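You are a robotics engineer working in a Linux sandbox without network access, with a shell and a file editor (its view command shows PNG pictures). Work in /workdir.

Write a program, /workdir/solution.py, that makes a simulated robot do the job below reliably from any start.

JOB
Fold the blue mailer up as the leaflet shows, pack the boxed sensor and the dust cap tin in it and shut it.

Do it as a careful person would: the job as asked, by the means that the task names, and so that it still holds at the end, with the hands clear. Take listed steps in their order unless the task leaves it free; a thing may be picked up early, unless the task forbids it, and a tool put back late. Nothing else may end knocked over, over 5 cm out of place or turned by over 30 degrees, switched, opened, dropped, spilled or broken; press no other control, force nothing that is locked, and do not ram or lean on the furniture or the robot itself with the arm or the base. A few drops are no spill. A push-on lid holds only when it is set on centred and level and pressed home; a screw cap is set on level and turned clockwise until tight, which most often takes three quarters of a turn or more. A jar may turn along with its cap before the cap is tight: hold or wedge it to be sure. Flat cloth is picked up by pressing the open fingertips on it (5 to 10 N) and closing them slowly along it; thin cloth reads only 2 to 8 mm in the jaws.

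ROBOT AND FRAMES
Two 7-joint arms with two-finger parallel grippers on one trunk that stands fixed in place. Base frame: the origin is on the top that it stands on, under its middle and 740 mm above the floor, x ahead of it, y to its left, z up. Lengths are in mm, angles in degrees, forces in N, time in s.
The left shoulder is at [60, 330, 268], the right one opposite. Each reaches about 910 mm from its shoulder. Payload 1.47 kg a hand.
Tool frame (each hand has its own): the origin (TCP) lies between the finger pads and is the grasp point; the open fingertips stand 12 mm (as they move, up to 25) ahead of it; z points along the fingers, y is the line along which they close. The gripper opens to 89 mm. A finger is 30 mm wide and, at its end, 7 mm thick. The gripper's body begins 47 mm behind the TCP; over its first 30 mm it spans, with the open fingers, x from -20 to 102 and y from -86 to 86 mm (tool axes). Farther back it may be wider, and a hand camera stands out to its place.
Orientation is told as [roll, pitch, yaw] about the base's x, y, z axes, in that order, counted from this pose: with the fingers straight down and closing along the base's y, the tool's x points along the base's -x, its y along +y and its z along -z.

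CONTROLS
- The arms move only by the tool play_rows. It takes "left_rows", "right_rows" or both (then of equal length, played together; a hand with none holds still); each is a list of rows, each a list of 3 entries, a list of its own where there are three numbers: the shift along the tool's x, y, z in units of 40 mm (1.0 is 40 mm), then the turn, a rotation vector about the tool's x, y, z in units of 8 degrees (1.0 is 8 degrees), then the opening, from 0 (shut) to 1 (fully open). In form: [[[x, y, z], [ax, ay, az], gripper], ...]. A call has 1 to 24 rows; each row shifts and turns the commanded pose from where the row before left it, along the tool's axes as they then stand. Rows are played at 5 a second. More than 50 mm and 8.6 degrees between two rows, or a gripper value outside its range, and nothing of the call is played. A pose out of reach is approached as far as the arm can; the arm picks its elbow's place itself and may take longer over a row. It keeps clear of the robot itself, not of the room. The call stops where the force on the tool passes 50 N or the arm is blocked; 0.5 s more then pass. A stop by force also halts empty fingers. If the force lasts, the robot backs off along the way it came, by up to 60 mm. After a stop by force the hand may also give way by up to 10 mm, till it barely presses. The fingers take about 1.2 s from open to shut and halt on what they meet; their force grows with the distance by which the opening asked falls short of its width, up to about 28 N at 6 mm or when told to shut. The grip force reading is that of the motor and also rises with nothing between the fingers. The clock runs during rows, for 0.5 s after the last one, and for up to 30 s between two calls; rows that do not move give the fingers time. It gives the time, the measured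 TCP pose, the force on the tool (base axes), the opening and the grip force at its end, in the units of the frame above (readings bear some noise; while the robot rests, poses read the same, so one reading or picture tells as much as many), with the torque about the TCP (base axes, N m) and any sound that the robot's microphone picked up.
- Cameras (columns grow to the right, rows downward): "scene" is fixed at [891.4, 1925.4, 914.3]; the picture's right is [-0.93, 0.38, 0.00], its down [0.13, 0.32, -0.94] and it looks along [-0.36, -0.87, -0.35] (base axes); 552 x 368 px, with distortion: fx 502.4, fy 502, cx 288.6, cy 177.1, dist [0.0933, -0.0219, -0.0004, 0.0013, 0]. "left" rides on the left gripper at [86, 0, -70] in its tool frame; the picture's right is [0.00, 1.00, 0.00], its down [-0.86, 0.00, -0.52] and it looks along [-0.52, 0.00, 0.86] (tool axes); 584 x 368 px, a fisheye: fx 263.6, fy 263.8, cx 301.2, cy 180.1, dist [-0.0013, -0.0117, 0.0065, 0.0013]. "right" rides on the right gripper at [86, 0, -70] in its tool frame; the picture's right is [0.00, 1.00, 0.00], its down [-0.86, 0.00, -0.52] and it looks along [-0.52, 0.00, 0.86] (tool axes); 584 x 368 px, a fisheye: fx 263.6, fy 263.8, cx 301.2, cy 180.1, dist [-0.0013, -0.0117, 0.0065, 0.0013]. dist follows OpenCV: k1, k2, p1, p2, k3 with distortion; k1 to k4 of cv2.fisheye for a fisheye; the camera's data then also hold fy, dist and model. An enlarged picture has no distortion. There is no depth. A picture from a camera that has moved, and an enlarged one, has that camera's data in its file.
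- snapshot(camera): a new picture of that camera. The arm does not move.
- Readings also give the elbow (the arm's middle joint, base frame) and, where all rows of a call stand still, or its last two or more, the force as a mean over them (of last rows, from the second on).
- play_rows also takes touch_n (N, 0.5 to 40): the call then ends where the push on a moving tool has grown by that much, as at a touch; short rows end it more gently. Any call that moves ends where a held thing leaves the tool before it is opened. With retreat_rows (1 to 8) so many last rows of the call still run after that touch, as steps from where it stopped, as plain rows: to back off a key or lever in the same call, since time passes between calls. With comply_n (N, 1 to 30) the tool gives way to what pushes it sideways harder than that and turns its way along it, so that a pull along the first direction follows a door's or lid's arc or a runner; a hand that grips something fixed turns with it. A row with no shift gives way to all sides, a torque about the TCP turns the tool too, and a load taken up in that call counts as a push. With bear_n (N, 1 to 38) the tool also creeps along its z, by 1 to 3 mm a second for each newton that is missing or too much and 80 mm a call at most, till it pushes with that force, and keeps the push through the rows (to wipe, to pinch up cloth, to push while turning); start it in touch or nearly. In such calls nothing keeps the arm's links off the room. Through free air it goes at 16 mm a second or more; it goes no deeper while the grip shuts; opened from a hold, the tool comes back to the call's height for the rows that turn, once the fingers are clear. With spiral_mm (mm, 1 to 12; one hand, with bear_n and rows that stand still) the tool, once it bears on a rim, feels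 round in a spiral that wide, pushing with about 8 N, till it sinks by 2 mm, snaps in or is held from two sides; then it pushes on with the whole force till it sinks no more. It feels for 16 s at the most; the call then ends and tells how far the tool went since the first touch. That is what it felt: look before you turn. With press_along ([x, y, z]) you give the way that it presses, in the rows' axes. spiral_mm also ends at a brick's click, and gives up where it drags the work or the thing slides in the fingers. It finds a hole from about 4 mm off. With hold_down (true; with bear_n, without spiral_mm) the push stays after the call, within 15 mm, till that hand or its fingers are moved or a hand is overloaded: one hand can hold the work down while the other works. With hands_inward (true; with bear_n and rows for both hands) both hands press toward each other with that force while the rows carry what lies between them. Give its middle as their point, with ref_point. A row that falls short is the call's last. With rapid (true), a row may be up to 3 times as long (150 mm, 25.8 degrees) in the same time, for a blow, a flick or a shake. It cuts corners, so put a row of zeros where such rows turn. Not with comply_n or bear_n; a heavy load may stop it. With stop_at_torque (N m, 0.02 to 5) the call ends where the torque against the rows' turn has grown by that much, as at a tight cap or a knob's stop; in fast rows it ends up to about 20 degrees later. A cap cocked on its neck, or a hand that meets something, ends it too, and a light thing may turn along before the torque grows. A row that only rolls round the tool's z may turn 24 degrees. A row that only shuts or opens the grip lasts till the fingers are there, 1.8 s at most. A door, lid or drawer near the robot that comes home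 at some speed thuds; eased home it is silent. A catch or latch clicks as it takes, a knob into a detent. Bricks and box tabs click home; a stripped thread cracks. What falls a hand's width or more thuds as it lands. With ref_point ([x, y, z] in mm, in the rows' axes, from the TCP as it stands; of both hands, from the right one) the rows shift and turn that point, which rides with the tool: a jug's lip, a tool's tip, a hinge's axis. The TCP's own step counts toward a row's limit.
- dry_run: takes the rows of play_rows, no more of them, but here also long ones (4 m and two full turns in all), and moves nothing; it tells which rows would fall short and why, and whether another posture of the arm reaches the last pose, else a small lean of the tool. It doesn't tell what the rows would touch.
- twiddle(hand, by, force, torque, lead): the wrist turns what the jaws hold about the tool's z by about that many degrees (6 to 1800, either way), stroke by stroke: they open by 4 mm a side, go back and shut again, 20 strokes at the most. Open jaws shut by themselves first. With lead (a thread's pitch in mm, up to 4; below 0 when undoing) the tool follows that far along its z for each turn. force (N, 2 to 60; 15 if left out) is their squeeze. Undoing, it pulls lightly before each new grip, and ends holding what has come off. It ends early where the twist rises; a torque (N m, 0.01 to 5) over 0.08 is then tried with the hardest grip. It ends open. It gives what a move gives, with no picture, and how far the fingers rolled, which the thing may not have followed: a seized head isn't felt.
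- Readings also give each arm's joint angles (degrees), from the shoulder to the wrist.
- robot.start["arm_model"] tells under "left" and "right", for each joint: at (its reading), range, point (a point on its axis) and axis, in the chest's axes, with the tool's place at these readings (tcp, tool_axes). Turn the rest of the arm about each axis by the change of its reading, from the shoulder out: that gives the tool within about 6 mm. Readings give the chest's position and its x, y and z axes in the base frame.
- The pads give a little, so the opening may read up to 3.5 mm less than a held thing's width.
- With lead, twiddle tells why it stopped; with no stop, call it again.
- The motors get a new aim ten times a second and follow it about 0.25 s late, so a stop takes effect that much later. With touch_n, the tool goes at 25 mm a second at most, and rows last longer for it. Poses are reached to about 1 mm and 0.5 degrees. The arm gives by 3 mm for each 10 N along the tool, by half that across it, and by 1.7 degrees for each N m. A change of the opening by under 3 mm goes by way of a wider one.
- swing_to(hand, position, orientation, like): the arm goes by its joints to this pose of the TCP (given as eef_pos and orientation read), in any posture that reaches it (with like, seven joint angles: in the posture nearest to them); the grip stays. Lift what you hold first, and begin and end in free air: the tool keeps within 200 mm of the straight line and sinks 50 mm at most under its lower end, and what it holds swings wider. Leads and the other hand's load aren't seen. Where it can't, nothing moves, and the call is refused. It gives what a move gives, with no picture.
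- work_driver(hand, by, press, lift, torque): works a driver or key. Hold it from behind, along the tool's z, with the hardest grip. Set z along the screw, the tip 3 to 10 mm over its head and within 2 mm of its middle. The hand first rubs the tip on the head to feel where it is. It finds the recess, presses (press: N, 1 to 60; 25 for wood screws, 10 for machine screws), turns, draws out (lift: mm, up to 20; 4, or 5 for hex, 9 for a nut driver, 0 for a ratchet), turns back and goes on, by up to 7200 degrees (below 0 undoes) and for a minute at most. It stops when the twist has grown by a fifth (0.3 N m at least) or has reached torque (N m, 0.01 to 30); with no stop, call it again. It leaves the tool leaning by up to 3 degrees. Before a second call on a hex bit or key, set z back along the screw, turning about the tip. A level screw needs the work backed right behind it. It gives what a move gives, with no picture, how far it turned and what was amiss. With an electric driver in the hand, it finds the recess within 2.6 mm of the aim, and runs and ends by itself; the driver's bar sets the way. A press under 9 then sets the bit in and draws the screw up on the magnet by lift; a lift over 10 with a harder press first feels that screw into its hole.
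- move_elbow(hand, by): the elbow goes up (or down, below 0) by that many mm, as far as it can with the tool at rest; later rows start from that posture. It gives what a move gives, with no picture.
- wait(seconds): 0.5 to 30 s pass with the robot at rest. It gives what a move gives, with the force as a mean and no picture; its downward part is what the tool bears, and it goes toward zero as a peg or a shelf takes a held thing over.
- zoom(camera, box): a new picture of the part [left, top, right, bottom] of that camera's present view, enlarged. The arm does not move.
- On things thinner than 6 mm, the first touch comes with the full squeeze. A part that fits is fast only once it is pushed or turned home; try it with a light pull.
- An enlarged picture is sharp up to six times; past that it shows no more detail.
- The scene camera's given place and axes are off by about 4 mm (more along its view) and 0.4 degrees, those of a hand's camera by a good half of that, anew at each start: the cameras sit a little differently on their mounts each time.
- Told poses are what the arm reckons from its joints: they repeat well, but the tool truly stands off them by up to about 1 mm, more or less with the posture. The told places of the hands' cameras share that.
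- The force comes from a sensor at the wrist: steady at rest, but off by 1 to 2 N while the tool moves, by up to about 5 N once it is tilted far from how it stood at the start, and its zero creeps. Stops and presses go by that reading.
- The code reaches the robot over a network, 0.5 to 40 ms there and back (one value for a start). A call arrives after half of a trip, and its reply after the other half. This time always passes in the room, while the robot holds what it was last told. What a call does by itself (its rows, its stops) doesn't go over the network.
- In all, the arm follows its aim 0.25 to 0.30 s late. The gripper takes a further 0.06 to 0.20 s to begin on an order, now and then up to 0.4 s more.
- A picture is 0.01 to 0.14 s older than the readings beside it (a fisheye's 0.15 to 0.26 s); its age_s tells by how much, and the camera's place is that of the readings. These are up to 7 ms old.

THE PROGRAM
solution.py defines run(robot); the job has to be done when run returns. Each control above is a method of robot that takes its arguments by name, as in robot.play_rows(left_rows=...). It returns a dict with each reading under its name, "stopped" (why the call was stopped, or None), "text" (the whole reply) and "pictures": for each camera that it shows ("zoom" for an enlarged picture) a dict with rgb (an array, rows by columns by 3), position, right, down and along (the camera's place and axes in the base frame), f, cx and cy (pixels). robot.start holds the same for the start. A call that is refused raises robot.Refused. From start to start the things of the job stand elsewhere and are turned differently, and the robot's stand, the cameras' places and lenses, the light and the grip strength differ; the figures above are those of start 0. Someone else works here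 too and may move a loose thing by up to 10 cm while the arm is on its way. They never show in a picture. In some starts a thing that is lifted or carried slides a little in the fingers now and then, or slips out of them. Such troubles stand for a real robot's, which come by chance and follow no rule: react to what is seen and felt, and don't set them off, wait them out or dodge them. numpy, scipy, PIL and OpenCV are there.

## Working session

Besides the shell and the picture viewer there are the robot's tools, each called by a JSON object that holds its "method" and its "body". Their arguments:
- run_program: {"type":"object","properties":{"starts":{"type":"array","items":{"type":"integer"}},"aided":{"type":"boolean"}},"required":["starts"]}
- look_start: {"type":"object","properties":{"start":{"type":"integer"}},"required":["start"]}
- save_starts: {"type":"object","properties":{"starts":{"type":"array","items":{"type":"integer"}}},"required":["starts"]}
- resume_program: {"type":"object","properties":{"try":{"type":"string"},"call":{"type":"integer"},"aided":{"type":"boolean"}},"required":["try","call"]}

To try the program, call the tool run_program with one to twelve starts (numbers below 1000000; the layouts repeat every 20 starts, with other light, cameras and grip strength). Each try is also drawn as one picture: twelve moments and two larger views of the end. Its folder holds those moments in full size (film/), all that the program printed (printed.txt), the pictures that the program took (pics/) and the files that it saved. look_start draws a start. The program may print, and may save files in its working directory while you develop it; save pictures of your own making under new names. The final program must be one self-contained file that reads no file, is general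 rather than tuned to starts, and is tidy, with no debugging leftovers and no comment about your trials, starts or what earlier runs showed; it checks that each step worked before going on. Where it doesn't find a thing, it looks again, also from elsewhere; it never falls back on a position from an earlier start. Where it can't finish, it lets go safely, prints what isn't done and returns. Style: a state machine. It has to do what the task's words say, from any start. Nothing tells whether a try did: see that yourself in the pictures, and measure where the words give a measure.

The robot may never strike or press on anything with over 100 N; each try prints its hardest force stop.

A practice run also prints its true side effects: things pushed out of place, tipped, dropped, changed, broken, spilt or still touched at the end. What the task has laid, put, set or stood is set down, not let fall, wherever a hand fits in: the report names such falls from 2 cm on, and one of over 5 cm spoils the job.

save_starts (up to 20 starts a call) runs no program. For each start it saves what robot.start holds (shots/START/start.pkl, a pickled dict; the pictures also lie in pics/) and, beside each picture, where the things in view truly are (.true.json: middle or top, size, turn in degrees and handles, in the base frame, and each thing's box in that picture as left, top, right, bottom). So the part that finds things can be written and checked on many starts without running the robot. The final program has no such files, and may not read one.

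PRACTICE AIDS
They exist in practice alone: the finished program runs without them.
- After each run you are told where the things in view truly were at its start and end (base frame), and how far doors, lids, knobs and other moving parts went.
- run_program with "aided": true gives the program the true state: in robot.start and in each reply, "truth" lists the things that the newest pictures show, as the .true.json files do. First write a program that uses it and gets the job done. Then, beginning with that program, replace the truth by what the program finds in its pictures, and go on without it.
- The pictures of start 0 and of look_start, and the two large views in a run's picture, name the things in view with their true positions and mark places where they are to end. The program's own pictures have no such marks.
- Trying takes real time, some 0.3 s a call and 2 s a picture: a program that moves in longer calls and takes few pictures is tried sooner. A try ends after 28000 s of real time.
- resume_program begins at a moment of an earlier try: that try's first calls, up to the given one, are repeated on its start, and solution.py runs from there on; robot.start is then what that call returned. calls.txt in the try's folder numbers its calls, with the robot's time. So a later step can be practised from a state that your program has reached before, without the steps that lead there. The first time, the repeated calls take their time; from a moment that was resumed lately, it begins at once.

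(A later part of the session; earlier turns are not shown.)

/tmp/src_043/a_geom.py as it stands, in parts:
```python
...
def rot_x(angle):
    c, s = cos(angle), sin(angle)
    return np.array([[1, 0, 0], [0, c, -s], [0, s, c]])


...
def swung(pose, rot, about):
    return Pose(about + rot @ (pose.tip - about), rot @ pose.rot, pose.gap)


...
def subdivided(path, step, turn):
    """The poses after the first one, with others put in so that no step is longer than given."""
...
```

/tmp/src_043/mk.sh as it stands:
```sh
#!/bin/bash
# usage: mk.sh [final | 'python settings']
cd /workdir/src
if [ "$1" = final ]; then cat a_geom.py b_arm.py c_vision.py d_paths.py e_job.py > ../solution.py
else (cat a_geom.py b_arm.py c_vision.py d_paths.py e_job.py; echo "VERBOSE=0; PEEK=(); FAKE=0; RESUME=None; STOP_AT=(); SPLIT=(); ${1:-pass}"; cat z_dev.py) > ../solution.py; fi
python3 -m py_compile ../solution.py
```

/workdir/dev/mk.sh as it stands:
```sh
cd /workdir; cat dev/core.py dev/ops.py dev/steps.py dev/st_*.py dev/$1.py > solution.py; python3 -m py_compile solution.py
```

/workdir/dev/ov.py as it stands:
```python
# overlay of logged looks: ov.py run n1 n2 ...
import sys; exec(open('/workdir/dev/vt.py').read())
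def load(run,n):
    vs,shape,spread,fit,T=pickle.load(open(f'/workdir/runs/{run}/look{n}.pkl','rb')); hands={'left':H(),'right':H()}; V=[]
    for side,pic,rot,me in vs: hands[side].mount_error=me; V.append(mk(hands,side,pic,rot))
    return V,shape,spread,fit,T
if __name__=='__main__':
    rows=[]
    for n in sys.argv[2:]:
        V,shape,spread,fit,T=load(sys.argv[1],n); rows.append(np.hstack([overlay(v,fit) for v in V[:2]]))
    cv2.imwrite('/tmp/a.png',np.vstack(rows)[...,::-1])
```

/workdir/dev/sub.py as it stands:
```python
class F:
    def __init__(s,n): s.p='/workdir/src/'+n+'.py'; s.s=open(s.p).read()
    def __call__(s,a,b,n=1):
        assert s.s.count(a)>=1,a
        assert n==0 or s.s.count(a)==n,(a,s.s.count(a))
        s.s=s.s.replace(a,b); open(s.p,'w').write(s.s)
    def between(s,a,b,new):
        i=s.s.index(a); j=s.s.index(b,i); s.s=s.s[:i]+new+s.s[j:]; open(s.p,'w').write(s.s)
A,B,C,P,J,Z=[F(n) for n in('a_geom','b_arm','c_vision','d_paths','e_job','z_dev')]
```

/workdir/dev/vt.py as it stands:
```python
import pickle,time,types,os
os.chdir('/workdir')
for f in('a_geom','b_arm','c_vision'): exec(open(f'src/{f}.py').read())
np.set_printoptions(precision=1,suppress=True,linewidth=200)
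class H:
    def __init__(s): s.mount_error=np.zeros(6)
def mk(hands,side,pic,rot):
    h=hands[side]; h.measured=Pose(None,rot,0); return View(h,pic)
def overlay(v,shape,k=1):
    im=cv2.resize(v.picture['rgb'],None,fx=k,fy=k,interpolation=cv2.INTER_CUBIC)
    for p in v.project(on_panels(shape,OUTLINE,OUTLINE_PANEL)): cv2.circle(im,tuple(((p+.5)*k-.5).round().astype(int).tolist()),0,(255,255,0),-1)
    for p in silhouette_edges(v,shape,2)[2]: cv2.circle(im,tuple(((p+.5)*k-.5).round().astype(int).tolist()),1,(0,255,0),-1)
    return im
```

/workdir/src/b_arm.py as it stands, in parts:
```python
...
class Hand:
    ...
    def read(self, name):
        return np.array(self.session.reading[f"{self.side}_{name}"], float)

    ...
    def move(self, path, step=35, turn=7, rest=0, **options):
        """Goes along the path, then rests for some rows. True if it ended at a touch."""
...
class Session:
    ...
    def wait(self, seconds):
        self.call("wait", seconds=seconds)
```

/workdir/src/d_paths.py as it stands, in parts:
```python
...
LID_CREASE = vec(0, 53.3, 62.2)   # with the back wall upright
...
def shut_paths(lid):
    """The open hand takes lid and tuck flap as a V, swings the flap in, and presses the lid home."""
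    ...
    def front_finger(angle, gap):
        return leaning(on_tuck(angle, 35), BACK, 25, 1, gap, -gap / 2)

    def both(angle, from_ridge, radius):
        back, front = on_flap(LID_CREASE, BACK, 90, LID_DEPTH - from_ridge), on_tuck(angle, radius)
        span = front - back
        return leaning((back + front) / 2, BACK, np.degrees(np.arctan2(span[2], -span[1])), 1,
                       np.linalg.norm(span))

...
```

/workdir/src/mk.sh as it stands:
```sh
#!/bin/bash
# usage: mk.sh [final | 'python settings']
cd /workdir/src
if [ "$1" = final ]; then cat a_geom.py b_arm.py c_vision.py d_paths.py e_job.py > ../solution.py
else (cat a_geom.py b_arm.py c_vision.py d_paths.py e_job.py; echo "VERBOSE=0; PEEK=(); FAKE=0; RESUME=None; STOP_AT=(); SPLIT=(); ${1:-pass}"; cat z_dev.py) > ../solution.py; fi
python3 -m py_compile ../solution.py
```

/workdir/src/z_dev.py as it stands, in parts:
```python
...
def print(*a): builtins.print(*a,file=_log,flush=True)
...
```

```bash
cd /workdir; cat src/c_vision.py
```

```text
# ---------------------------------------------------------------- the things

CARD = 3.0
WALL = 60.7          # height of the front and back walls
HALF_DEPTH = 53.6    # from the middle of the floor to their creases
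HALF_WIDTH = 88.3    # from the middle of the floor to the side walls' creases
LID_DEPTH = 103.7

# A panel hangs on its parent by a crease through `point` and folds up about `axis`.
Panel = namedtuple("Panel", "parent point axis outline")


def cutting_pattern():
    """The blank's panels by name; a name that ends in + or - lies on that side of x."""
    def both_sides(half):
        return half + [(-x, y) for x, y in reversed(half)]

    def mirrored(outline, sx, sy=1):
        return [(sx * x, sy * y) for x, y in outline]

    def strip(x0, y0, x1, y1):
        return [(x0, -y0), (x1, -y1), (x1, y1), (x0, y0)]

    rim = HALF_DEPTH + WALL
    ridge = rim + LID_DEPTH
    notch = [(11 * cos(a), 10 * sin(a) - rim) for a in (0, 35, 70)]
    corner = [(49.7 + 22 * cos(a), 249.2 + 22 * sin(a)) for a in (0, 22, 45, 68, 90)]
    ear = [(85, 56.5), (130, 56.5), (133.6, 60), (133.6, 96.2), (109, 110.6), (85, 112)]
    wing = [(77, 116), (95, 121.5), (110.6, 136.4), (123, 152.6), (128, 160), (128, 192), (77, 210)]
    panels = {
        "floor": Panel(None, None, None, strip(-HALF_WIDTH, HALF_DEPTH, HALF_WIDTH, HALF_DEPTH)),
        "front": Panel("floor", -HALF_DEPTH, "-x", both_sides([(85, -HALF_DEPTH), (85, -rim)] + notch)),
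        "back": Panel("floor", HALF_DEPTH, "+x", both_sides([(85, HALF_DEPTH), (85, rim)])),
        "lid": Panel("back", rim, "+x", both_sides([(76, rim), (76, ridge)])),
        "tuck": Panel("lid", ridge, "+x", both_sides([(71.7, ridge)] + corner))}
    for s, sign, axis in ((1, "+", "-y"), (-1, "-", "+y")):
        for name, parent, x, outline in (
                ("front ear", "front", 85, mirrored(ear, 1, -1)),
                ("back ear", "back", 85, ear),
                ("outer", "floor", HALF_WIDTH, strip(HALF_WIDTH, 54.8, 149.4, 54.8)),
                ("top", "outer" + sign, 149.4, strip(149.4, 50.5, 156.2, 50.5)),
                ("inner", "top" + sign, 156.2, strip(156.2, 50.5, 214.6, 47.5)),
                ("wing", "lid", 77, wing)):
            panels[name + sign] = Panel(parent, s * x, axis, mirrored(outline, s))
    return panels


PANELS = cutting_pattern()
CREASES = list(PANELS)[1:]


def outline_samples():
    """Points along all outlines, with their directions and the numbers of their panels."""
    points, directions, owners = [], [], []
    for number, panel in enumerate(PANELS.values()):
        corners = np.array([(x, y, CARD / 2) for x, y in panel.outline])
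        if np.cross(corners, np.roll(corners, -1, 0))[:, 2].sum() < 0:
            corners = corners[::-1]
        for a, b in zip(corners, np.roll(corners, -1, 0)):
            count = int(np.linalg.norm(b - a) / 7) + 1
            points += [a + (b - a) * t for t in np.r_[0, (np.arange(count) + 0.5) / count]]
            directions += [0 * a] + [unit(b - a)] * count
            owners += [number] * (count + 1)
    return np.array(points), np.array(directions), np.array(owners)


OUTLINE, OUTLINE_WAY, OUTLINE_PANEL = outline_samples()


def panel_frames(shape):
    """Each panel's turn and shift; shape is the mailer's place followed by its crease angles."""
    frames = {"floor": (rot_z(shape[2]), vec(shape[0], shape[1], 0))}
    for name, angle in zip(CREASES, shape[3:]):
        parent, point, axis, _ = PANELS[name]
        angle = angle if axis[0] == "+" else -angle
        fold, hinge = ((rot_x(angle), vec(0, point, CARD / 2)) if axis[1] == "x"
                       else (rot_y(angle), vec(point, 0, CARD / 2)))
        rot, shift = frames[parent]
        frames[name] = rot @ fold, shift + rot @ (hinge - fold @ hinge)
    return [np.array(part) for part in zip(*frames.values())]


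def on_panels(shape, points, owners):
    rots, shifts = panel_frames(shape)
    return np.einsum("nij,nj->ni", rots[owners], points) + shifts[owners]


class Mailer:
    """What is known of the mailer: its place and crease angles, and how unsure each angle is."""

    def __init__(self, place):
        self.shape = np.r_[place, np.zeros(len(CREASES))]
        self.slack = np.zeros(len(CREASES))

    @property
    def place(self):
        return self.shape[:3].copy()

    def __getitem__(self, crease):
        return self.shape[3 + CREASES.index(crease)]

    def expect(self, crease, angle, slack):
        self.shape[3 + CREASES.index(crease)], self.slack[CREASES.index(crease)] = angle, slack

    def expect_all(self, guess):
        for crease, (angle, slack) in guess.items():
            self.expect(crease, angle, slack)

    def outline(self):
        return on_panels(self.shape, OUTLINE, OUTLINE_PANEL)

    def path(self, poses):
        return placed(self.place, poses)


Item = namedtuple("Item", "name width height outline")
SENSOR = Item("boxed sensor", 52, 20, [(-40, -26), (40, -26), (40, 26), (-40, 26)])
TIN = Item("dust cap tin", 50, 17, [(25 * cos(a), 25 * sin(a)) for a in range(0, 360, 15)])
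SENSOR_BAND = [(-40, 11), (40, 11), (40, 26), (-40, 26)]
SENSOR_LABEL = [(-40, -26), (40, -26), (40, 11), (-40, 11)]


# ---------------------------------------------------------------- seeing

def ramp(value, zero, one):
    return np.clip((value - zero) / (one - zero), 0, 1)


class View:
    """A hand camera's picture, as maps of how much each pixel looks like each material."""

    def __init__(self, hand, picture):
        self.hand, self.picture, self.tool = hand, picture, hand.measured.rot
        self.axes = np.column_stack([picture[key] for key in ("right", "down", "along")])
        red, green, blue = cv2.split(cv2.GaussianBlur(picture["rgb"].astype("f"), (0, 0), 0.7) + 6)
        g, b = green / red, blue / red
        lit = ramp(red, 50, 70)
        card = ramp(b, 1.3, 1.6) * ramp(g, 1.12, 1.27)
        warm = ramp(b, 0.8, 0.68) * lit
        tin = ramp(g, 0.64, 0.5) * lit
        band = ramp(g, 0.7, 0.6) * ramp(blue / green, 0.8, 0.68) * lit
        white = ramp(b, 0.62, 0.82) * ramp(b, 1.5, 1.2) * lit
        self.blueness = blue - red
        self.maps = {"card": card - warm, "tin": tin, "band": band, "white": white,
                     "carton": np.minimum(white + band, 1),
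                     "yellow": (warm > 0.5) * (green - blue) / np.maximum(red - blue, 1)}

    def eye(self):
        return self.picture["position"] + self.tool @ self.hand.mount_error[:3]

    def project(self, points):
        """Pixel places of base-frame points."""
        axes = turn_matrix(self.tool @ self.hand.mount_error[3:]) @ self.axes
        x, y, z = np.moveaxis((points - self.eye()) @ axes, -1, 0)
        radius = np.hypot(x, y) + 1e-9
        angle = np.minimum(np.arctan2(radius, z), 1.5)
        scale = angle * np.polyval([*self.picture["dist"][::-1], 1], angle ** 2) / radius
        return np.stack([self.picture["f"] * x * scale + self.picture["cx"],
                         self.picture["fy"] * y * scale + self.picture["cy"]], -1)

    def cover(self, polygons):
        mask = np.zeros(self.blueness.shape, np.uint8)
        for polygon in polygons:
            cv2.fillPoly(mask, [np.round(polygon * 16).astype(np.int32)], 1, shift=4)
        return mask

    def total(self, material, mask):
        return cv2.mean(self.maps[material], mask)[0] * cv2.countNonZero(mask)

    def silhouette(self, shape):
        faces = [self.project(on_panels(shape, OUTLINE + UP * z, OUTLINE_PANEL))
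                 for z in (-CARD / 2, CARD / 2)]
        return self.cover(face[OUTLINE_PANEL == n] for face in faces for n in range(len(PANELS)))


def read_pixels(image, pixels):
    return cv2.remap(image, pixels.astype("f"), None, cv2.INTER_LINEAR)


class TableMap:
    """A grid over the table, on which the views are laid and shapes are sought."""

    CELL, CORNER, SIZE = 4.0, vec(-200, -660), (220, 350)

    def __init__(self, views):
        self.views = views
        self.cells = np.stack(np.meshgrid(*map(np.arange, self.SIZE)), -1) * self.CELL + self.CORNER

    def layers(self, material, z):
        points = np.dstack([self.cells, np.full(self.cells.shape[:2], z)])
        return np.array([read_pixels(v.maps[material], v.project(points)) for v in self.views])

    def bare(self):
        """The cells where some view shows the table's wood, which is yellower than the floor's."""
        near = (abs(self.cells - vec(200, 0)) < vec(100, 400)).all(-1)
        bare = np.zeros(near.shape, bool)
        for layer in self.layers("yellow", 0):
            wood = layer[near & (layer > 0.2)]
            if len(wood) > 100:
                bare |= cv2.medianBlur(layer, 5) > np.median(wood) - 0.08
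        return bare

    def overlap(self, layer, outlines, yaw):
        """For a shape laid with its origin on each cell, the mean of the layer under it."""
        corners = [np.array(o) @ rot_z(yaw)[:2, :2].T / self.CELL for o in outlines]
        reach = int(max(abs(c).max() for c in corners)) + 1
        stencil = np.zeros((2 * reach + 1,) * 2, "f")
        for c in corners:
            cv2.fillPoly(stencil, [np.round((c + reach) * 16).astype(np.int32)], 1, shift=4)
        return cv2.filter2D(layer, -1, stencil / stencil.sum(), borderType=cv2.BORDER_CONSTANT)

    def peak(self, score_at, yaws):
        scores = np.array([score_at(yaw) for yaw in yaws])
        k, row, column = np.unravel_index(scores.argmax(), scores.shape)
        return np.r_[self.cells[row, column], yaws[k]], scores.max()

    def seek_blank(self):
        card = self.layers("card", CARD).mean(0)
        outlines = [panel.outline for panel in PANELS.values()]
        return self.peak(lambda yaw: self.overlap(card, outlines, yaw), range(0, 360, 6))

    def seek_item(self, item):
        if item is TIN:
            red = self.layers("tin", TIN.height).max(0)
            around = np.array(TIN.outline) * 2.2
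            return self.peak(lambda yaw: self.overlap(red, [TIN.outline], yaw)
                             - 0.5 * self.overlap(red, [around], yaw), [0])
        pairs = list(zip(self.layers("band", SENSOR.height), self.layers("white", SENSOR.height)))
        return self.peak(lambda yaw: np.max([np.sqrt(abs(self.overlap(band, [SENSOR_BAND], yaw)
                                                         * self.overlap(white, [SENSOR_LABEL], yaw)))
                                             for band, white in pairs], 0), range(0, 360, 10))


def climb(score, start, steps, halvings):
    """Pattern search for the greatest score."""
    point, best = np.array(start, float), score(start)
    for scale in 0.5 ** np.arange(halvings + 1):
        for _ in range(6):
            before = best
            for step in np.diag(steps * scale)[steps > 0]:
                for trial in (point + step, point - step):
                    value = score(trial)
                    if value > best:
                        point, best = trial, value
                        break
            if best == before:
                break
    return point, best


def fit_item(view, item, guess, foot=0.0):
    """The item's place, and the share of its outline that has its colour."""
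    def solid(place, outline, heights):
        points = to_base(place, [(x, y, foot + z) for x, y in outline for z in heights])
        return view.cover([cv2.convexHull(view.project(points).astype("f"))[:, 0]])

    def parts(place):
        body = solid(place, item.outline, (0, item.height))
        if item is TIN:
            return [("tin", body)]
        return [("carton", body), ("band", solid(place, SENSOR_BAND, (item.height,)))]

    def score(place):
        return sum(view.total(kind, mask) - 0.45 * cv2.countNonZero(mask) for kind, mask in parts(place))

    place, _ = climb(score, guess, vec(6, 6, 0 if item is TIN else 8), 4)
    return place, min(cv2.mean(view.maps[kind], mask)[0] for kind, mask in parts(place))


def silhouette_edges(view, shape, reach):
    """Outline points on the silhouette, and where the picture has the card's edge near them."""
    rots = panel_frames(shape)[0][OUTLINE_PANEL]
    sight = np.einsum("nji,nj->ni", rots, view.eye() - on_panels(shape, OUTLINE, OUTLINE_PANEL))
    cut_seen = np.sign((np.cross(OUTLINE_WAY, UP) * sight).sum(1))
    local = OUTLINE - UP * (cut_seen * np.sign(sight[:, 2]) * CARD / 2)[:, None]
    pixels = view.project(on_panels(shape, local, OUTLINE_PANEL))
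    way = view.project(on_panels(shape, local + OUTLINE_WAY, OUTLINE_PANEL)) - pixels
    normals = way[:, ::-1] * vec(1, -1) / (np.linalg.norm(way, axis=1, keepdims=True) + 1e-9)

    def across(image, offsets):
        return read_pixels(image, pixels[:, None] + normals[:, None] * offsets[:, None])

    covered = across(view.silhouette(shape).astype("f"), vec(-4, -2, 2.5, 5))
    outward = covered[:, :2].mean(1) - covered[:, 2:].mean(1)
    normals *= np.sign(outward)[:, None]
    offsets = np.arange(-reach - 3, reach + 3.1, 0.5)
    blueness, card = across(view.blueness, offsets), across(view.maps["card"], offsets)
    fall = blueness[:, :-4] - blueness[:, 4:]
    valid = (card[:, :-12] > 0.6) & (card[:, 12:] < -0.4)
    best = np.argmax(fall[:, 4:-4] * valid * (1 - 0.3 * abs(offsets[6:-6]) / reach), 1)
    window = best[:, None] + np.arange(9)
    weights = np.maximum(np.take_along_axis(fall, window, 1), 0) ** 2 + 1e-6
    found = (weights * offsets[2:-2][window]).sum(1) / weights.sum(1)
    in_sight = (abs(outward) > 0.8) & ((abs(card) > 0.4).mean(1) > 0.7)
    keep = in_sight & valid.any(1)
    edges = pixels + normals * found[:, None]
    return local[keep], OUTLINE_PANEL[keep], edges[keep], normals[keep], in_sight.sum()


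Fit = namedtuple("Fit", "shape doubt agreement overlap")


def fit_mailer(views, shape, spread, hands=()):
    """Fits the shape to the views' edges, and with it the camera mounts of the given hands.

    spread is how unsure each entry of the shape was. The result tells how unsure they are now,
    which share of the silhouette in sight lies on an edge, and how much card it covers.
    """
    prior = np.r_[shape, np.zeros(6 * len(hands))]
    spread = np.r_[spread, [2.3, 2.3, 2.3, 0.25, 0.25, 0.25] * len(hands)]
    free, count = np.flatnonzero(spread), len(shape)

    def overlap(trial):
        unlikely = ((trial - shape)[spread[:count] > 0] / spread[:count][spread[:count] > 0]) ** 2
        return sum(v.total("card", v.silhouette(trial)) for v in views) - 10 * unlikely.sum()

    def misses(values):
        for i, hand in enumerate(hands):
            hand.mount_error = values[count + 6 * i:count + 6 * i + 6]
        return np.concatenate([((view.project(on_panels(values[:count], local, owners)) - edges)
                                * normals).sum(1)
                               for view, (local, owners, edges, normals, _) in zip(views, matches)])

    values = prior.copy()
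    values[:3], _ = climb(lambda place: overlap(np.r_[place, shape[3:]]), shape[:3], spread[:3], 2)
    values[:count], _ = climb(overlap, values[:count], np.minimum(spread[:count], 6), 1)
    for reach in (8, 6, 4, 3, 3, 2):
        matches = [silhouette_edges(view, values[:count], reach) for view in views]
        for _ in range(2):
            nudged = np.array([misses(values + 0.01 * step) for step in np.eye(len(values))[free]])
            miss = misses(values)
            slope = (nudged - miss) / 0.01
            weights = 0.5 / (1 + (miss / (0.3 * reach)) ** 2) ** 2
            covariance = np.linalg.inv((slope * weights) @ slope.T + np.diag(spread[free] ** -2))
            values[free] -= covariance @ (slope @ (weights * miss)
                                          + (values - prior)[free] / spread[free] ** 2)
    doubt = np.zeros(len(values))
    doubt[free] = np.sqrt(np.diag(covariance))
    in_sight = sum(match[-1] for match in matches)
    return Fit(values[:count], doubt[:count], (abs(misses(values)) < 1.3).sum() / (in_sight + 5),
               sum(view.total("card", view.silhouette(values[:count])) for view in views))
```

```bash
cd /workdir; sed -n 590,640p runs/057_start14/calls.txt | cut -c1-150; python3 - <<'E'
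from PIL import Image
import glob
fs=['runs/057_start14/pics/606_right.png','runs/057_start14/pics/614_left.png','runs/057_start14/pics/615_right.png','runs/057_start14/pics/622_left.png']
ims=[Image.open(f) for f in fs]
W=Image.new('RGB',(1168,736))
for i,im in enumerate(ims): W.paste(im,((i%2)*584,(i//2)*368))
W.save('/tmp/a.png')
E
```

```text
590 865.8 s play_rows
591 866.8 s wait
592 866.8 s snapshot
593 866.9 s snapshot
594 868.1 s play_rows
595 871.6 s play_rows
596 872.6 s wait
597 872.6 s snapshot
598 872.7 s snapshot
599 874.2 s play_rows
600 879.6 s play_rows
601 883.4 s play_rows
602 885.2 s play_rows
603 900.8 s wait
604 902.1 s play_rows
605 903.4 s play_rows
606 904.4 s play_rows
607 907.3 s play_rows
608 908.3 s wait
609 908.3 s snapshot
610 908.3 s snapshot
611 914.4 s play_rows
612 915.4 s wait
613 915.4 s snapshot
614 915.5 s snapshot
615 919.6 s play_rows
616 920.6 s wait
617 920.6 s snapshot
618 920.6 s snapshot
619 922.0 s play_rows
620 926.5 s play_rows
621 928.3 s play_rows
622 943.8 s wait
623 945.2 s play_rows
624 946.5 s play_rows
625 947.2 s play_rows
626 950.2 s play_rows
627 951.2 s wait
628 951.2 s snapshot
629 951.2 s snapshot
630 958.4 s play_rows
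631 959.4 s wait
632 959.4 s snapshot
633 959.4 s snapshot
634 963.9 s play_rows
635 964.9 s wait
636 964.9 s snapshot
637 965.0 s snapshot
638 966.8 s play_rows
639 971.2 s play_rows
640 973.0 s play_rows
```

View /tmp/a.png

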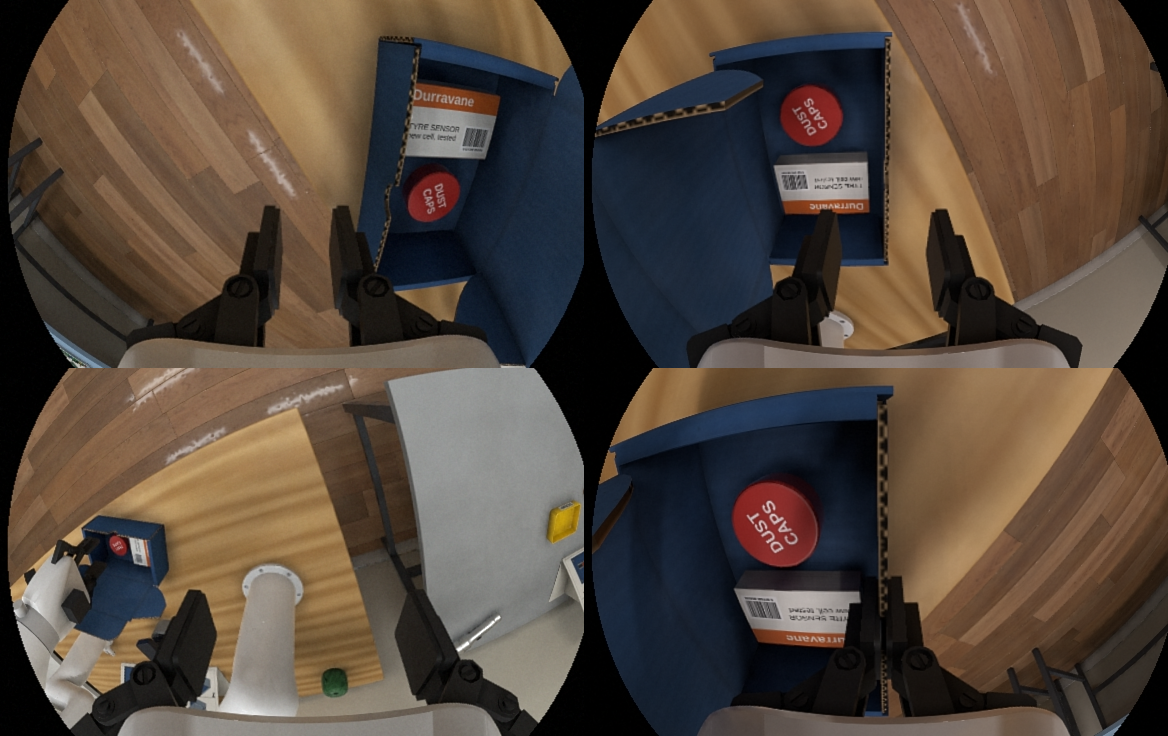

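```bash
cd /workdir; ls runs/057_start14/pics/*.png | tail -28 | xargs -n1 basename | tr '\n' ' '; python3 dev/ov.py 057_start14 56 62 63
```

```text
592_left.png 593_right.png 605_left.png 606_right.png 614_left.png 615_right.png 622_left.png 623_right.png 644_left.png 645_right.png 649_left.png 650_right.png 662_left.png 663_right.png 666_left.png 667_right.png 670_left.png 671_right.png 682_left.png 683_right.png 686_left.png 687_right.png 690_left.png 691_right.png 702_left.png 703_right.png 706_left.png 707_right.png 
```

View /tmp/a.png

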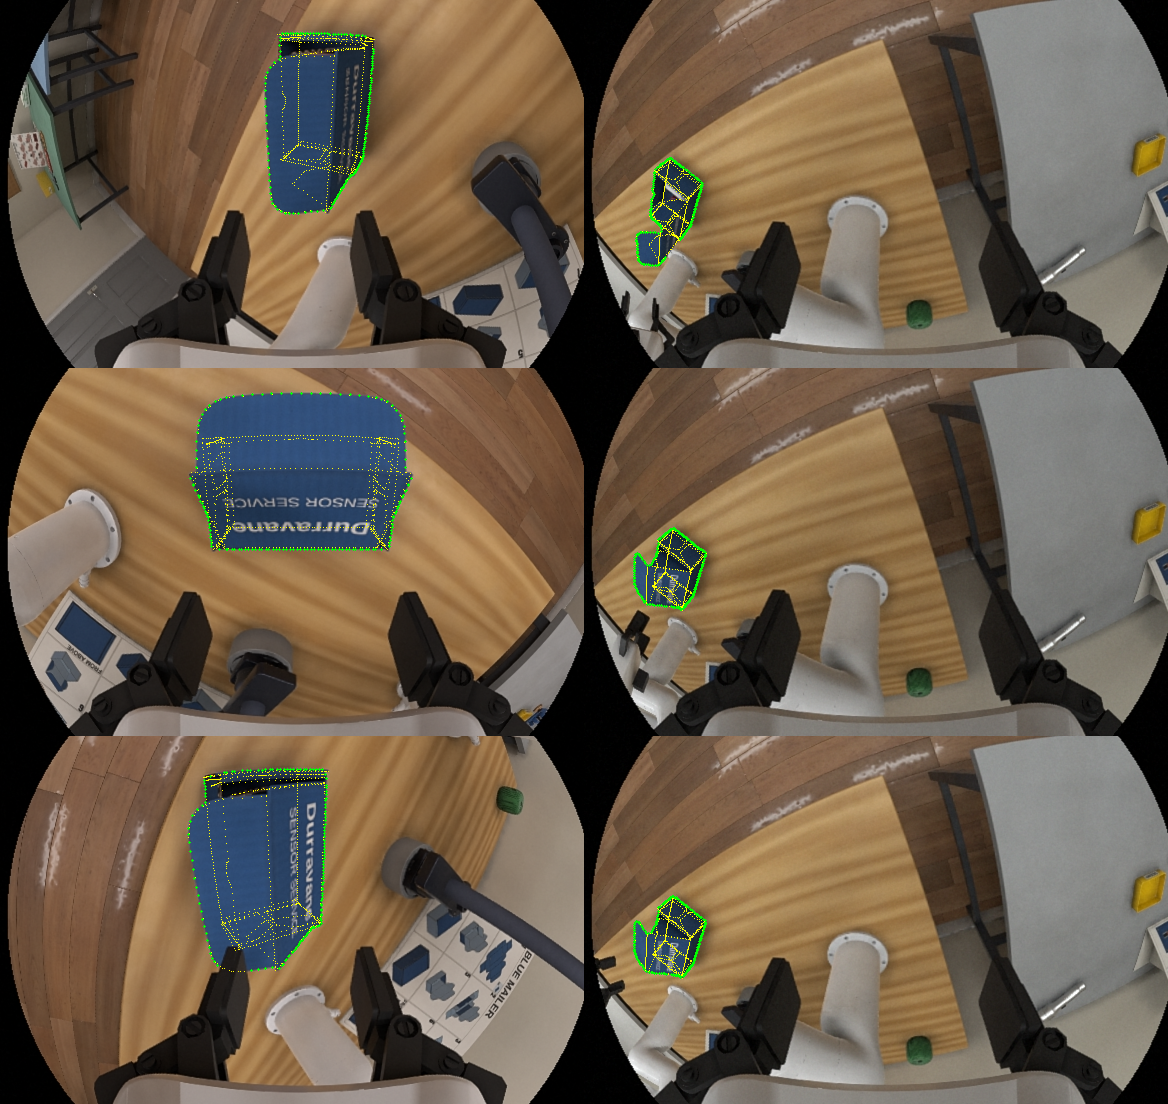

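```bash
cd /workdir; src/mk.sh 'TRIES=1; PEEK=("shut",); SPLIT=("path[2:]","home[2:]"); RESUME=[("057_start14",593)]'
```

```text
(no output)
```

{"method": "resume_program", "body": {"try": "057_start14", "call": 593, "aided": true}}

```text
start 14: the program ran to its end; ended at 928 s after 56 calls; force stops 2, the hardest at 50 N; side effects: none; picture: runs/058_start14/film.png
truly, at the start (base frame, mm): blue mailer middle [147.0, 163.0, 2.0], turned 59.0 degrees; boxed sensor middle [189.0, -192.0, 10.0], turned 147.0 degrees; blue mailer inside top [144.0, 165.0, 3.0], turned 59.0 degrees; dust cap tin middle [99.0, 9.0, 12.0], turned 115.0 degrees; blue mailer front wall middle [219.0, 121.0, 2.0], turned to 0.0 degrees (shut 90.0, open 0.0); blue mailer right front ear middle [274.0, 214.0, 2.0], turned to -0.0 degrees (shut 90.0, open 0.0); blue mailer right inner wall middle [243.0, 323.0, 2.0], turned to 0.0 degrees (shut 90.0, open 0.0); blue mailer left front ear middle [163.0, 28.0, 2.0], turned to -0.0 degrees (shut 90.0, open 0.0); blue mailer right wall top middle [226.0, 295.0, 2.0], turned to 0.0 degrees (shut 90.0, open 0.0); blue mailer right outer wall middle [208.0, 266.0, 2.0], turned to -0.0 degrees (shut 90.0, open 0.0); blue mailer right back ear middle [132.0, 299.0, 2.0], turned to 0.0 degrees (shut 90.0, open 0.0); blue mailer left outer wall middle [86.0, 61.0, 2.0], turned to -0.0 degrees (shut 90.0, open 0.0); blue mailer left wall top middle [69.0, 32.0, 2.0], turned to 0.0 degrees (shut 90.0, open 0.0); blue mailer left inner wall middle [52.0, 4.0, 2.0], turned to 0.0 degrees (shut 90.0, open 0.0)
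truly, at the end (base frame, mm): blue mailer right wall top middle [221.0, 154.0, 63.0], turned to 87.1 degrees (shut 90.0, open 0.0)
truly, parts that move: blue mailer front wall turns from 90 (shut) to 0 (open) degrees: 0 at the start, 0 to 144.2 on the way, 89.1 at the end; blue mailer right front ear turns from 90 (shut) to 0 (open) degrees: -0 at the start, -17.5 to 160.2 on the way, 89.5 at the end; blue mailer right inner wall turns from 90 (shut) to 0 (open) degrees: 0 at the start, 0 to 109.5 on the way, 92.2 at the end; blue mailer left front ear turns from 90 (shut) to 0 (open) degrees: -0 at the start, -17.5 to 159.2 on the way, 89.5 at the end; blue mailer right wall top turns from 90 (shut) to 0 (open) degrees: 0 at the start, -0.4 to 97.1 on the way, 87.1 at the end; blue mailer right outer wall turns from 90 (shut) to 0 (open) degrees: -0 at the start, -0 to 90.5 on the way, 89.5 at the end; blue mailer right back ear turns from 90 (shut) to 0 (open) degrees: 0 at the start, -27.8 to 154.2 on the way, 89.5 at the end; blue mailer left outer wall turns from 90 (shut) to 0 (open) degrees: -0 at the start, -1.8 to 90.4 on the way, 89.6 at the end
```

```bash
cd /workdir; cut -c1-170 runs/058_start14/log.txt
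```

```text
== shut the lid call593 t866.8 real1748
  L1 t872 [267.  84. 120.] err[ 2.2 -0.2  0.3] ag0.96 o16577 d0.5 f93 b90/91 t51/54 fe+90 be+90/90 o+91/90 t+89/87 i+88/92 w+97 fe-90 be-90/90 o-89/90 t-88/93 i-88/87 w-1
   <move(self.mailer.path([above] F[-1.  0.  0.] O[-0. -0. -0.] g51 z186> t874 [268.  82. 120.] f90 b91 t54 o+90 i+92 o-90 t-93 i-87 w-99
   <60 or not hand#0 F[-0. -0. -0.] O[-0. -1. -0.] g52> t875  
   <60 or not hand#1 F[ 0. -1.  1.] O[-0. -0. -0.] g50> t877  l3 t74
   <60 or not hand#2 F[-0. -1.  3.] O[-0. -0.  0.] g41> t878  t94
   <60 or not hand#3 F[-1. -1.  3.] O[-0. -0. -0.] g34> t879 [266.  80. 120.] t110 t+87
   <60 or not hand#4 F[ 0. -0.  3.] O[-0. -0.  0.] g34> t880  l11
   <60 or not hand#5 F[0. 0. 4.] O[-0. -0.  0.] g34> t881  l16
   <60 or not hand#6 F[-1.  1.  3.] O[-0. -0.  0.] g44> t883 [266.  81. 120.] l22 t108
   <60 or not hand#7 F[ 0. -0.  3.] O[-0. -0.  0.] g33> t885  l33 t114
   <60 or not hand#8 F[1. 0. 2.] O[-0. -0.  0.] g33> t886 [265.  81. 120.] l41
   <60 or not hand#9 F[ 1. -0.  2.] O[-0. -0.  0.] g33> t887 [264.  81. 120.] l49 t111
   <60 or not hand#10 F[-1. -0.  2.] O[-0. -0.  0.] g33> t888 [263.  80. 120.] l58 t109
   <60 or not hand#11 F[-1.  0.  1.] O[ 0. -1.  0.] g34> t889 [262.  79. 120.] l66 t106
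   <60 or not hand#12 F[ 0. -0.  1.] O[-0. -0.  0.] g46> t891  
   <60 or not hand#13 F[ 0. -0.  2.] O[-0. -0.  0.] g66> t892 [263.  80. 120.] 
   <self.mailer.pa#0 F[ 0. -0.  2.] O[-0. -0.  0.] g66> t893 [264.  80. 120.] l73 t102
   <self.mailer.pa#1 F[-0. -0.  3.] O[-0. -0.  0.] g66> t894  l82 t97
   <self.mailer.pa#2 F[-0. -1.  2.] O[-0. -0. -0.] g66> t895  l91 t89
   <move([shifted(hand.pose, UP * F[ 0.  0. -0.] O[-0. -0.  0.] g66 z69> t912  
   <move([shifted(hand.pose, UP * F[-0. -0.  0.] O[-0.  0.  0.] g66 z190> t913  
  L2 t918 [263.  81. 120.] err[ 1.   0.3 -0.1] ag0.92 o5588 d0.5 l90 t90
  L3 t918 [263.  81. 120.] err[ 1.   0.3 -0.1] ag0.92 o5586 d0.5 t100
  L4 t918 [263.  81. 120.] err[ 1.1  0.4 -0.1] ag0.93 o5574 d0.5 t84
  L5 t918 [263.  81. 120.] err[ 1.1  0.4 -0.2] ag0.84 o5377 d0.5 l79 t79
  L6 t918 [263.  81. 120.] err[ 0.9  0.3 -0. ] ag0.69 o3858 d0.5 f89 l42 t56
  L7 t925 [262.  81. 120.]  ag0.88 o32146 d0.8 f94/89 l90/91 t90/88 fe+90/90 w+97/95 fe-90/90
The mailer is folded, packed and shut.
end t 928.2 real 1895
```

```bash
cd /workdir; ls runs/058_start14; head -30 runs/058_start14/calls.txt | cut -c1-200 | tail -5; tail -58 runs/058_start14/calls.txt | head -42 | cut -c1-100 | tr '\n' ';'; grep -n "stop" runs/057_start14/calls.txt | head; cat dev/fake2.py
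```

```text
calls.txt
film
film.png
log.txt
look1.pkl
look2.pkl
look3.pkl
look4.pkl
look5.pkl
look6.pkl
look7.pkl
pics
printed.txt
solution.py
state593.pkl
26 44.9 s wait
27 44.9 s snapshot
28 46.3 s play_rows
29 47.8 s play_rows
30 49.5 s play_rows
592 866.8 s snapshot;593 866.9 s snapshot;594 867.7 s play_rows;595 871.2 s play_rows;596 872.3 s wait;597 872.3 s snapshot;598 872.3 s snapshot;599 873.8 s play_rows;600 873.9 s snapshot;601 875.0 s play_rows;602 875.0 s snapshot;603 876.7 s play_rows;604 876.7 s snapshot;605 877.6 s play_rows;606 877.6 s snapshot;607 878.9 s play_rows;608 878.9 s snapshot;609 880.1 s play_rows;610 880.1 s snapshot;611 881.3 s play_rows;612 881.3 s snapshot;613 883.0 s play_rows;614 883.0 s snapshot;615 884.7 s play_rows;616 884.7 s snapshot;617 885.9 s play_rows;618 885.9 s snapshot;619 887.0 s play_rows;620 887.0 s snapshot;621 888.2 s play_rows;622 888.2 s snapshot;623 889.3 s play_rows;624 889.3 s snapshot;625 890.6 s play_rows;626 890.6 s snapshot;627 891.7 s play_rows;628 891.7 s snapshot;629 892.7 s play_rows;630 892.7 s snapshot;631 893.7 s play_rows;632 893.7 s snapshot;633 894.7 s play_rows;# kinematic stand-in for the final-style code, with perception stubs
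import sys,builtins,os,pickle,json,glob,time,traceback
import numpy as np
os.makedirs('/tmp/fk',exist_ok=True); os.chdir('/tmp/fk')
G={'__name__':'sol'}
for f in('a_geom','b_arm','c_vision','d_paths','e_job'): exec(compile(open(f'/workdir/src/{f}.py').read(),f,'exec'),G)
globals().update({k:v for k,v in G.items() if not k.startswith('__')})
np.set_printoptions(precision=1,suppress=True,linewidth=200)
V=int(os.environ.get('V',0))
class Fake:
    class Refused(Exception): pass
    def __init__(s,n):
        s.start=pickle.load(open(f'/workdir/shots/{n}/start.pkl','rb')); s.t=0; s.tr={}
        for f in glob.glob(f'/workdir/shots/{n}/pics/*.true.json'):
            d=json.load(open(f))
            for t in (d['things'] if isinstance(d,dict) else d): s.tr[t['name']]=t
        s.arm={h:Kinematics(s.start,h) for h in('left','right')}
        s.q={h:np.array(s.start[h+'_joint angles'])[None] for h in s.arm}; s.g={h:88.8 for h in s.arm}
        s.p={h:(np.array(s.start[h+'_eef_pos']),Rotation.from_euler('xyz',s.start[h+'_orientation'],degrees=True).as_matrix()@TOOL_ZERO) for h in s.arm}; s.n=0; s.job=None; s.warns=0; s.sw=0
    def stack(s): return [f.name for f in traceback.extract_stack() if f.filename in('e_job','b_arm') and f.name not in('call','play','move','work','run')]
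    def gap(s,h):
        g=s.g[h]; st=s.stack()
        if g==0 and ('pinch' in st or 'fold_tuck' in st or s.job and s.job.is_holding(getattr(s.job,h))): return 2.9
        if abs(g-40)<.01 or abs(g-38)<.01: return g+12 if ('pick' in st or 'pack' in st or 'clear_table' in st) else g
        return g
    def reply(s,**k):
        s.n+=1; r={'t':round(s.t,1),'stopped':None,'text':'heard: click, click',**k}
        for h in s.arm: r.update({h+'_eef_pos':s.p[h][0].tolist(),h+'_orientation':Rotation.from_matrix(s.p[h][1]@TOOL_ZERO).as_euler('xyz',degrees=True).tolist(),h+'_force':s.force(h),h+'_torque':[0,0,0],h+'_finger_gap':s.gap(h),h+'_joint angles':s.q[h][0].tolist(),h+'_grasp_force':0})
        return r
    def force(s,h): return [0,0,max(0,(3-s.pose(h).tip[2])*4) if 'bear' in s.stack() else 0]
    def pose(s,h): p,R=s.p[h]; return Pose(p+R[:,2]*finger_length(s.g[h]),R,s.g[h])
    def play_rows(s,left_rows=None,right_rows=None,**kw):
        W={}
        for h,rows in(('left',left_rows),('right',right_rows)):
            for d,w,g in rows or []:
                assert len(rows)<=24 and np.linalg.norm(d)*40<=50.01 and np.linalg.norm(w)*8<=8.61 and 0<=g<=1,(d,w,g)
                p,R=s.p[h]; s.p[h]=p,R=p+R@np.array(d)*40,R@turn_matrix(np.array(w)*8); s.g[h]=round(g*88.8,4)
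                s.q[h],ok=s.arm[h].solve(s.pose(h),s.q[h],12)
                v={'sh':np.linalg.norm(hand_balls(s.pose(h))[:4]-s.arm['left' if h=='right' else 'right'].foot-UP*268,axis=1).min()-197,'ik':0 if ok[0] else -1,'room':s.arm[h].room(s.q[h])[0]+3,'arms':gap_between(s.arm['left'].links(s.q['left'])[0,:-2],LINK_RADII[:-2],s.arm['right'].links(s.q['right'])[0],LINK_RADII)+5,'hands':hands_gap([s.pose('left')],[s.pose('right')])+22}
                for k in v:
                    if v[k]<min(0,W.get(k,0)): W[k]=round(float(v[k]))
        s.t+=0.5+0.2*len(left_rows or right_rows)
        if W: s.warns+=1; builtins.print('  WARN call',s.n,'t',round(s.t),'left' if left_rows else 'right',W,s.stack()[-4:])
        return s.reply()
    def swing_to(s,hand,position,orientation,like):
        if os.environ.get('NOSWING'): raise s.Refused()
        s.sw+=1
        if V: builtins.print('  swing',hand,np.array(position),s.stack()[-5:-2])
        s.p[hand]=np.array(position),Rotation.from_euler('xyz',orientation,degrees=True).as_matrix()@TOOL_ZERO; s.t+=1+abs(np.array(like)-s.q[hand]).max()/40; s.q[hand]=np.array(like)[None]; return s.reply()
    def wait(s,seconds): s.t+=seconds; return s.reply()
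    def snapshot(s,camera): return s.reply(pictures={camera:None})
def stubs(r):
    class V_:
        def __init__(s,hand,p): s.hand=hand
    G['View']=V_
    tp=lambda n:vec(*r.tr[n]['centre'][:2],r.tr[n]['yaw'])
    TableMap.seek_blank=lambda s:(tp('blue mailer'),1)
    TableMap.seek_item=lambda s,item:(r.job.items.get(item.name,tp(item.name) if item.name in r.tr else None),1)
    TableMap.bare=lambda s:(s.cells[...,0]<356)&(s.cells[...,1]>-400)&(s.cells[...,0]>0)
    def fm(views,shape,spread,hands=()):
        return Fit(shape.copy(),np.zeros(len(shape)),1,shape[3+CREASES.index("lid")])
    G['fit_mailer']=fm; G['fit_item']=lambda v,i,g,f=0:(g,1)
for n in map(int,sys.argv[1:]):
    r=Fake(n); stubs(r); job=r.job=Job(r); t0=time.process_time(); builtins.print('#### start',n)
    S=G['STATES']
    if not hasattr(Job,'_w'):
        Job._w=1
        def wr(name,fn):
            def f(job,*a):
                t=time.process_time(); res=fn(job,*a)
                if V: builtins.print('==',name,'t',round(job.session.robot.t),'cpu',round(time.process_time()-t,1),job.mailer.place)
                return res
            return f
        for k,(f,a,x) in list(S.items()): S[k]=(wr(k,f),a,x)
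    try: work(job,'find the things')
    except Exception: traceback.print_exc()
    builtins.print('t',round(r.t),'calls',r.n,'swings',r.sw,'warns',r.warns,'cpu',round(time.process_time()-t0))
```

```bash
cd /workdir; cat > /tmp/t.py <<'E'
import numpy as np
G={'__name__':'sol'}
for f in('a_geom','b_arm','c_vision','d_paths','e_job'): exec(compile(open(f'/workdir/src/{f}.py').read(),f,'exec'),G)
globals().update({k:v for k,v in G.items() if not k.startswith('__')})
np.set_printoptions(precision=1,suppress=True,linewidth=200)
catch,swing,home=shut_paths(0)
path=catch+swing
P=subdivided(path[1:]+home[:2],10,7)
for i,p in enumerate(P): print(i+1,p.tip,round(p.gap,2),round(np.degrees(np.arctan2(p.rot[1,2],-p.rot[2,2]))))
E
python3 /tmp/t.py; grep -h "shut the lid" -A3 runs/057_start{0,6,13,16,18,2}/log.txt | grep " L" | cut -c1-100;  cat runs/058_start14/printed.txt | head
```

```text
1 [  0.   54.9 181.1] 52.0 -25
2 [  0.   49.1 176.2] 52 -25
3 [  0.   45.4 169.6] 51.0 -25
4 [  0.   41.7 162.9] 50 -25
5 [  0.   39.2 157.7] 45.1 -25
6 [  0.   36.7 152.6] 40.19 -26
7 [  0.   39.1 146.3] 33.16 -19
8 [  0.   31.9 144.4] 33.16 -14
9 [  0.   24.7 142.6] 33.16 -9
10 [  0.   19.3 140.2] 33.16 -5
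11 [  0.   13.8 137.8] 33.16 -1
12 [  0.    8.8 134.7] 33.16 3
13 [  0.    3.7 131.6] 33.16 7
14 [  0.   -0.9 127.8] 33.16 11
15 [  0.   -5.5 124. ] 33.16 15
16 [  0.   -9.5 119.6] 33.16 19
17 [  0.  -13.5 115.2] 33.16 23
18 [  0.  -16.9 110.3] 33.16 27
19 [  0.  -20.2 105.4] 33.16 31
20 [  0.  -22.9 100.1] 33.16 35
21 [  0.  -25.5  94.8] 33.16 39
22 [  0.  -27.4  89.1] 33.16 43
23 [  0.  -29.3  83.5] 33.16 47
24 [  0.  -32.2  83.7] 37.44 41
25 [  0.  -35.   83.9] 41.72 36
26 [  0.  -37.9  84.1] 46 30
27 [  0.  -41.9  84.9] 52.67 23
28 [  0.  -45.8  85.8] 59.33 17
29 [  0.  -49.8  86.6] 66 10
  L47 t713 [271.  82. 120.] err[ 1.2 -0.1 -0. ] ag0.96 o15999 d0.6 
  L48 t750 [268.  79. 119.] err[ 0.2 -0.1 -0.5] ag0.92 o5423 d0.5 l90 t90
  L49 t750 [268.  79. 119.] err[ 0.2 -0.  -0.5] ag0.92 o5421 d0.5 t100
  L47 t713 [270.  82. 120.] err[-0.4 -1.1  0.2] ag0.94 o17298 d0.5 
  L48 t750 [265.  79. 120.] err[-1.5  0.3  0.2] ag0.90 o5817 d0.5 l89 t90
  L49 t750 [265.  79. 120.] err[-1.5  0.4  0.2] ag0.90 o5817 d0.5 t100
  L44 t686 [272.  81. 120.] err[ 0.4 -0.8 -0. ] ag0.96 o17295 d0.6 l3/-0
  L45 t722 [270.  79. 120.] err[-0.  -0.1  0.1] ag0.94 o6031 d0.5 l90 t90
  L46 t722 [270.  79. 120.] err[ 0.  -0.1  0.1] ag0.95 o6030 d0.5 t100
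  L49 t735 [271.  82. 120.] err[-0.1 -0.4 -0. ] ag0.93 o14763 d0.7 
  L50 t741 [273.  82. 120.] err[-1.  -1.3 -0.1] ag0.79 o13427 d0.8 f96/91
  L51 t780 [268.  80. 120.] err[ 0.2  0.9 -0.2] ag0.91 o5019 d0.6 l89 t90
  L48 t719 [271.  81. 120.] err[0.5 0.3 0.3] ag0.95 o14619 d0.6 
  L49 t755 [267.  80. 120.] err[ 1.5 -0.2  0.3] ag0.93 o5223 d0.5 l90 t90
  L50 t755 [267.  80. 120.] err[ 1.5 -0.1  0.3] ag0.96 o5214 d0.5 t100
  L72 t968 [272.  81. 120.] err[-0.7 -2.4 -0.2] ag0.93 o16768 d0.5 l3/-0
  L73 t1004 [270.  79. 119.] err[-1.6 -1.9 -0.7] ag0.89 o5484 d0.6 l89 t90
  L74 t1004 [270.  78. 119.] err[-1.6 -1.7 -0.7] ag0.87 o5484 d0.6 t100
```

```bash
cd /workdir; cat > /tmp/e.py <<'E'
exec(open('/workdir/dev/sub.py').read())
P('''front_finger(80, 50), both(100, 22, 35), both(118, 25, 33)]
    swing = [swung(catch[-1], rot_x(angle), LID_CREASE) for angle in range(10, 67, 8) if angle > lid]
    home = [(66, 25, -30, 46), (68, 27, -10, 66), (75, 30, 0, 66), (84, 32, 0, 66), (93, 32, 0, 66)]''',
'''front_finger(80, 50), both(100, 22, 35), both(118, 26, 34), both(130, 28, 34)]
    swing = [swung(catch[-1], rot_x(angle), LID_CREASE) for angle in range(0, 71, 7) if angle > lid]
    home = [(70, 26, -30, 46), (71, 27, -10, 66), (77, 30, 0, 66), (84, 32, 0, 66), (93, 32, 0, 66)]''')
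J('''        if lid >= 60 or not hand.move(self.mailer.path(path[2:] + home[:2]), step=10, touch_n=14):
            hand.move(self.mailer.path(home[2:]), step=10, touch_n=20)
            self.session.wait(15)
''','''        if lid < 60:
            hand.move(self.mailer.path(catch[2:]), step=10, rest=2)
        if lid >= 60 or not hand.move(self.mailer.path(swing), step=15, turn=7.5, rest=2, touch_n=14):
            hand.move(self.mailer.path(home[0 if lid < 60 else 2:]), step=10, touch_n=20)
            self.session.wait(15)
''')
E
python3 /tmp/e.py; src/mk.sh 'TRIES=1; PEEK=("shut",); RESUME=[("057_start14",593)]'
```

```text
(no output)
```

{"method": "resume_program", "body": {"try": "057_start14", "call": 593, "aided": true}}

```text
start 14: the program ran to its end; ended at 898 s after 25 calls; force stops 0; side effects: none; picture: runs/059_start14/film.png
truly, at the start (base frame, mm): blue mailer middle [147.0, 163.0, 2.0], turned 59.0 degrees; boxed sensor middle [189.0, -192.0, 10.0], turned 147.0 degrees; blue mailer inside top [144.0, 165.0, 3.0], turned 59.0 degrees; dust cap tin middle [99.0, 9.0, 12.0], turned 115.0 degrees; blue mailer front wall middle [219.0, 121.0, 2.0], turned to 0.0 degrees (shut 90.0, open 0.0); blue mailer right front ear middle [274.0, 214.0, 2.0], turned to -0.0 degrees (shut 90.0, open 0.0); blue mailer right inner wall middle [243.0, 323.0, 2.0], turned to 0.0 degrees (shut 90.0, open 0.0); blue mailer left front ear middle [163.0, 28.0, 2.0], turned to -0.0 degrees (shut 90.0, open 0.0); blue mailer right wall top middle [226.0, 295.0, 2.0], turned to 0.0 degrees (shut 90.0, open 0.0); blue mailer right outer wall middle [208.0, 266.0, 2.0], turned to -0.0 degrees (shut 90.0, open 0.0); blue mailer right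 back ear middle [132.0, 299.0, 2.0], turned to 0.0 degrees (shut 90.0, open 0.0); blue mailer left outer wall middle [86.0, 61.0, 2.0], turned to -0.0 degrees (shut 90.0, open 0.0); blue mailer left wall top middle [69.0, 32.0, 2.0], turned to 0.0 degrees (shut 90.0, open 0.0); blue mailer left inner wall middle [52.0, 4.0, 2.0], turned to 0.0 degrees (shut 90.0, open 0.0)
truly, at the end (base frame, mm): blue mailer middle [250.0, 72.0, 2.0], turned 120.0 degrees; boxed sensor middle [270.0, 40.0, 13.0], turned -150.0 degrees; blue mailer tuck flap middle [275.0, 87.0, 146.0], turned to 67.0 degrees (shut 90.0, open 0.0); blue mailer lid middle [229.0, 60.0, 107.0], turned to 30.6 degrees (shut 90.0, open 0.0); blue mailer left lid wing middle [282.0, 6.0, 95.0], turned to 98.5 degrees (shut 90.0, open 0.0); blue mailer left wall top middle [293.0, -1.0, 62.0], turned to 92.6 degrees (shut 90.0, open 0.0); blue mailer back wall middle [204.0, 46.0, 32.0], turned to 91.3 degrees (shut 90.0, open 0.0); blue mailer front wall middle [296.0, 99.0, 32.0], turned to 91.3 degrees (shut 90.0, open 0.0); blue mailer right outer wall middle [205.0, 149.0, 32.0], turned to 89.6 degrees (shut 90.0, open 0.0); blue mailer left outer wall middle [295.0, -4.0, 32.0], turned to 89.6 degrees (shut 90.0, open 0.0)
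truly, parts that move: blue mailer front wall turns from 90 (shut) to 0 (open) degrees: 0 at the start, 0 to 91.3 on the way, 91.3 at the end; blue mailer right front ear turns from 90 (shut) to 0 (open) degrees: -0 at the start, -0 to -0 on the way, -0 at the end; blue mailer right inner wall turns from 90 (shut) to 0 (open) degrees: 0 at the start, 0 to 92.2 on the way, 92.2 at the end; blue mailer left front ear turns from 90 (shut) to 0 (open) degrees: -0 at the start, -0 to -0 on the way, -0 at the end; blue mailer right wall top turns from 90 (shut) to 0 (open) degrees: 0 at the start, 0 to 87.1 on the way, 87.1 at the end; blue mailer right outer wall turns from 90 (shut) to 0 (open) degrees: -0 at the start, -0 to 89.6 on the way, 89.6 at the end; blue mailer right back ear turns from 90 (shut) to 0 (open) degrees: 0 at the start, 0 to 0 on the way, 0 at the end; blue mailer left outer wall turns from 90 (shut) to 0 (open) degrees: -0 at the start, -0 to 89.6 on the way, 89.6 at the end
```

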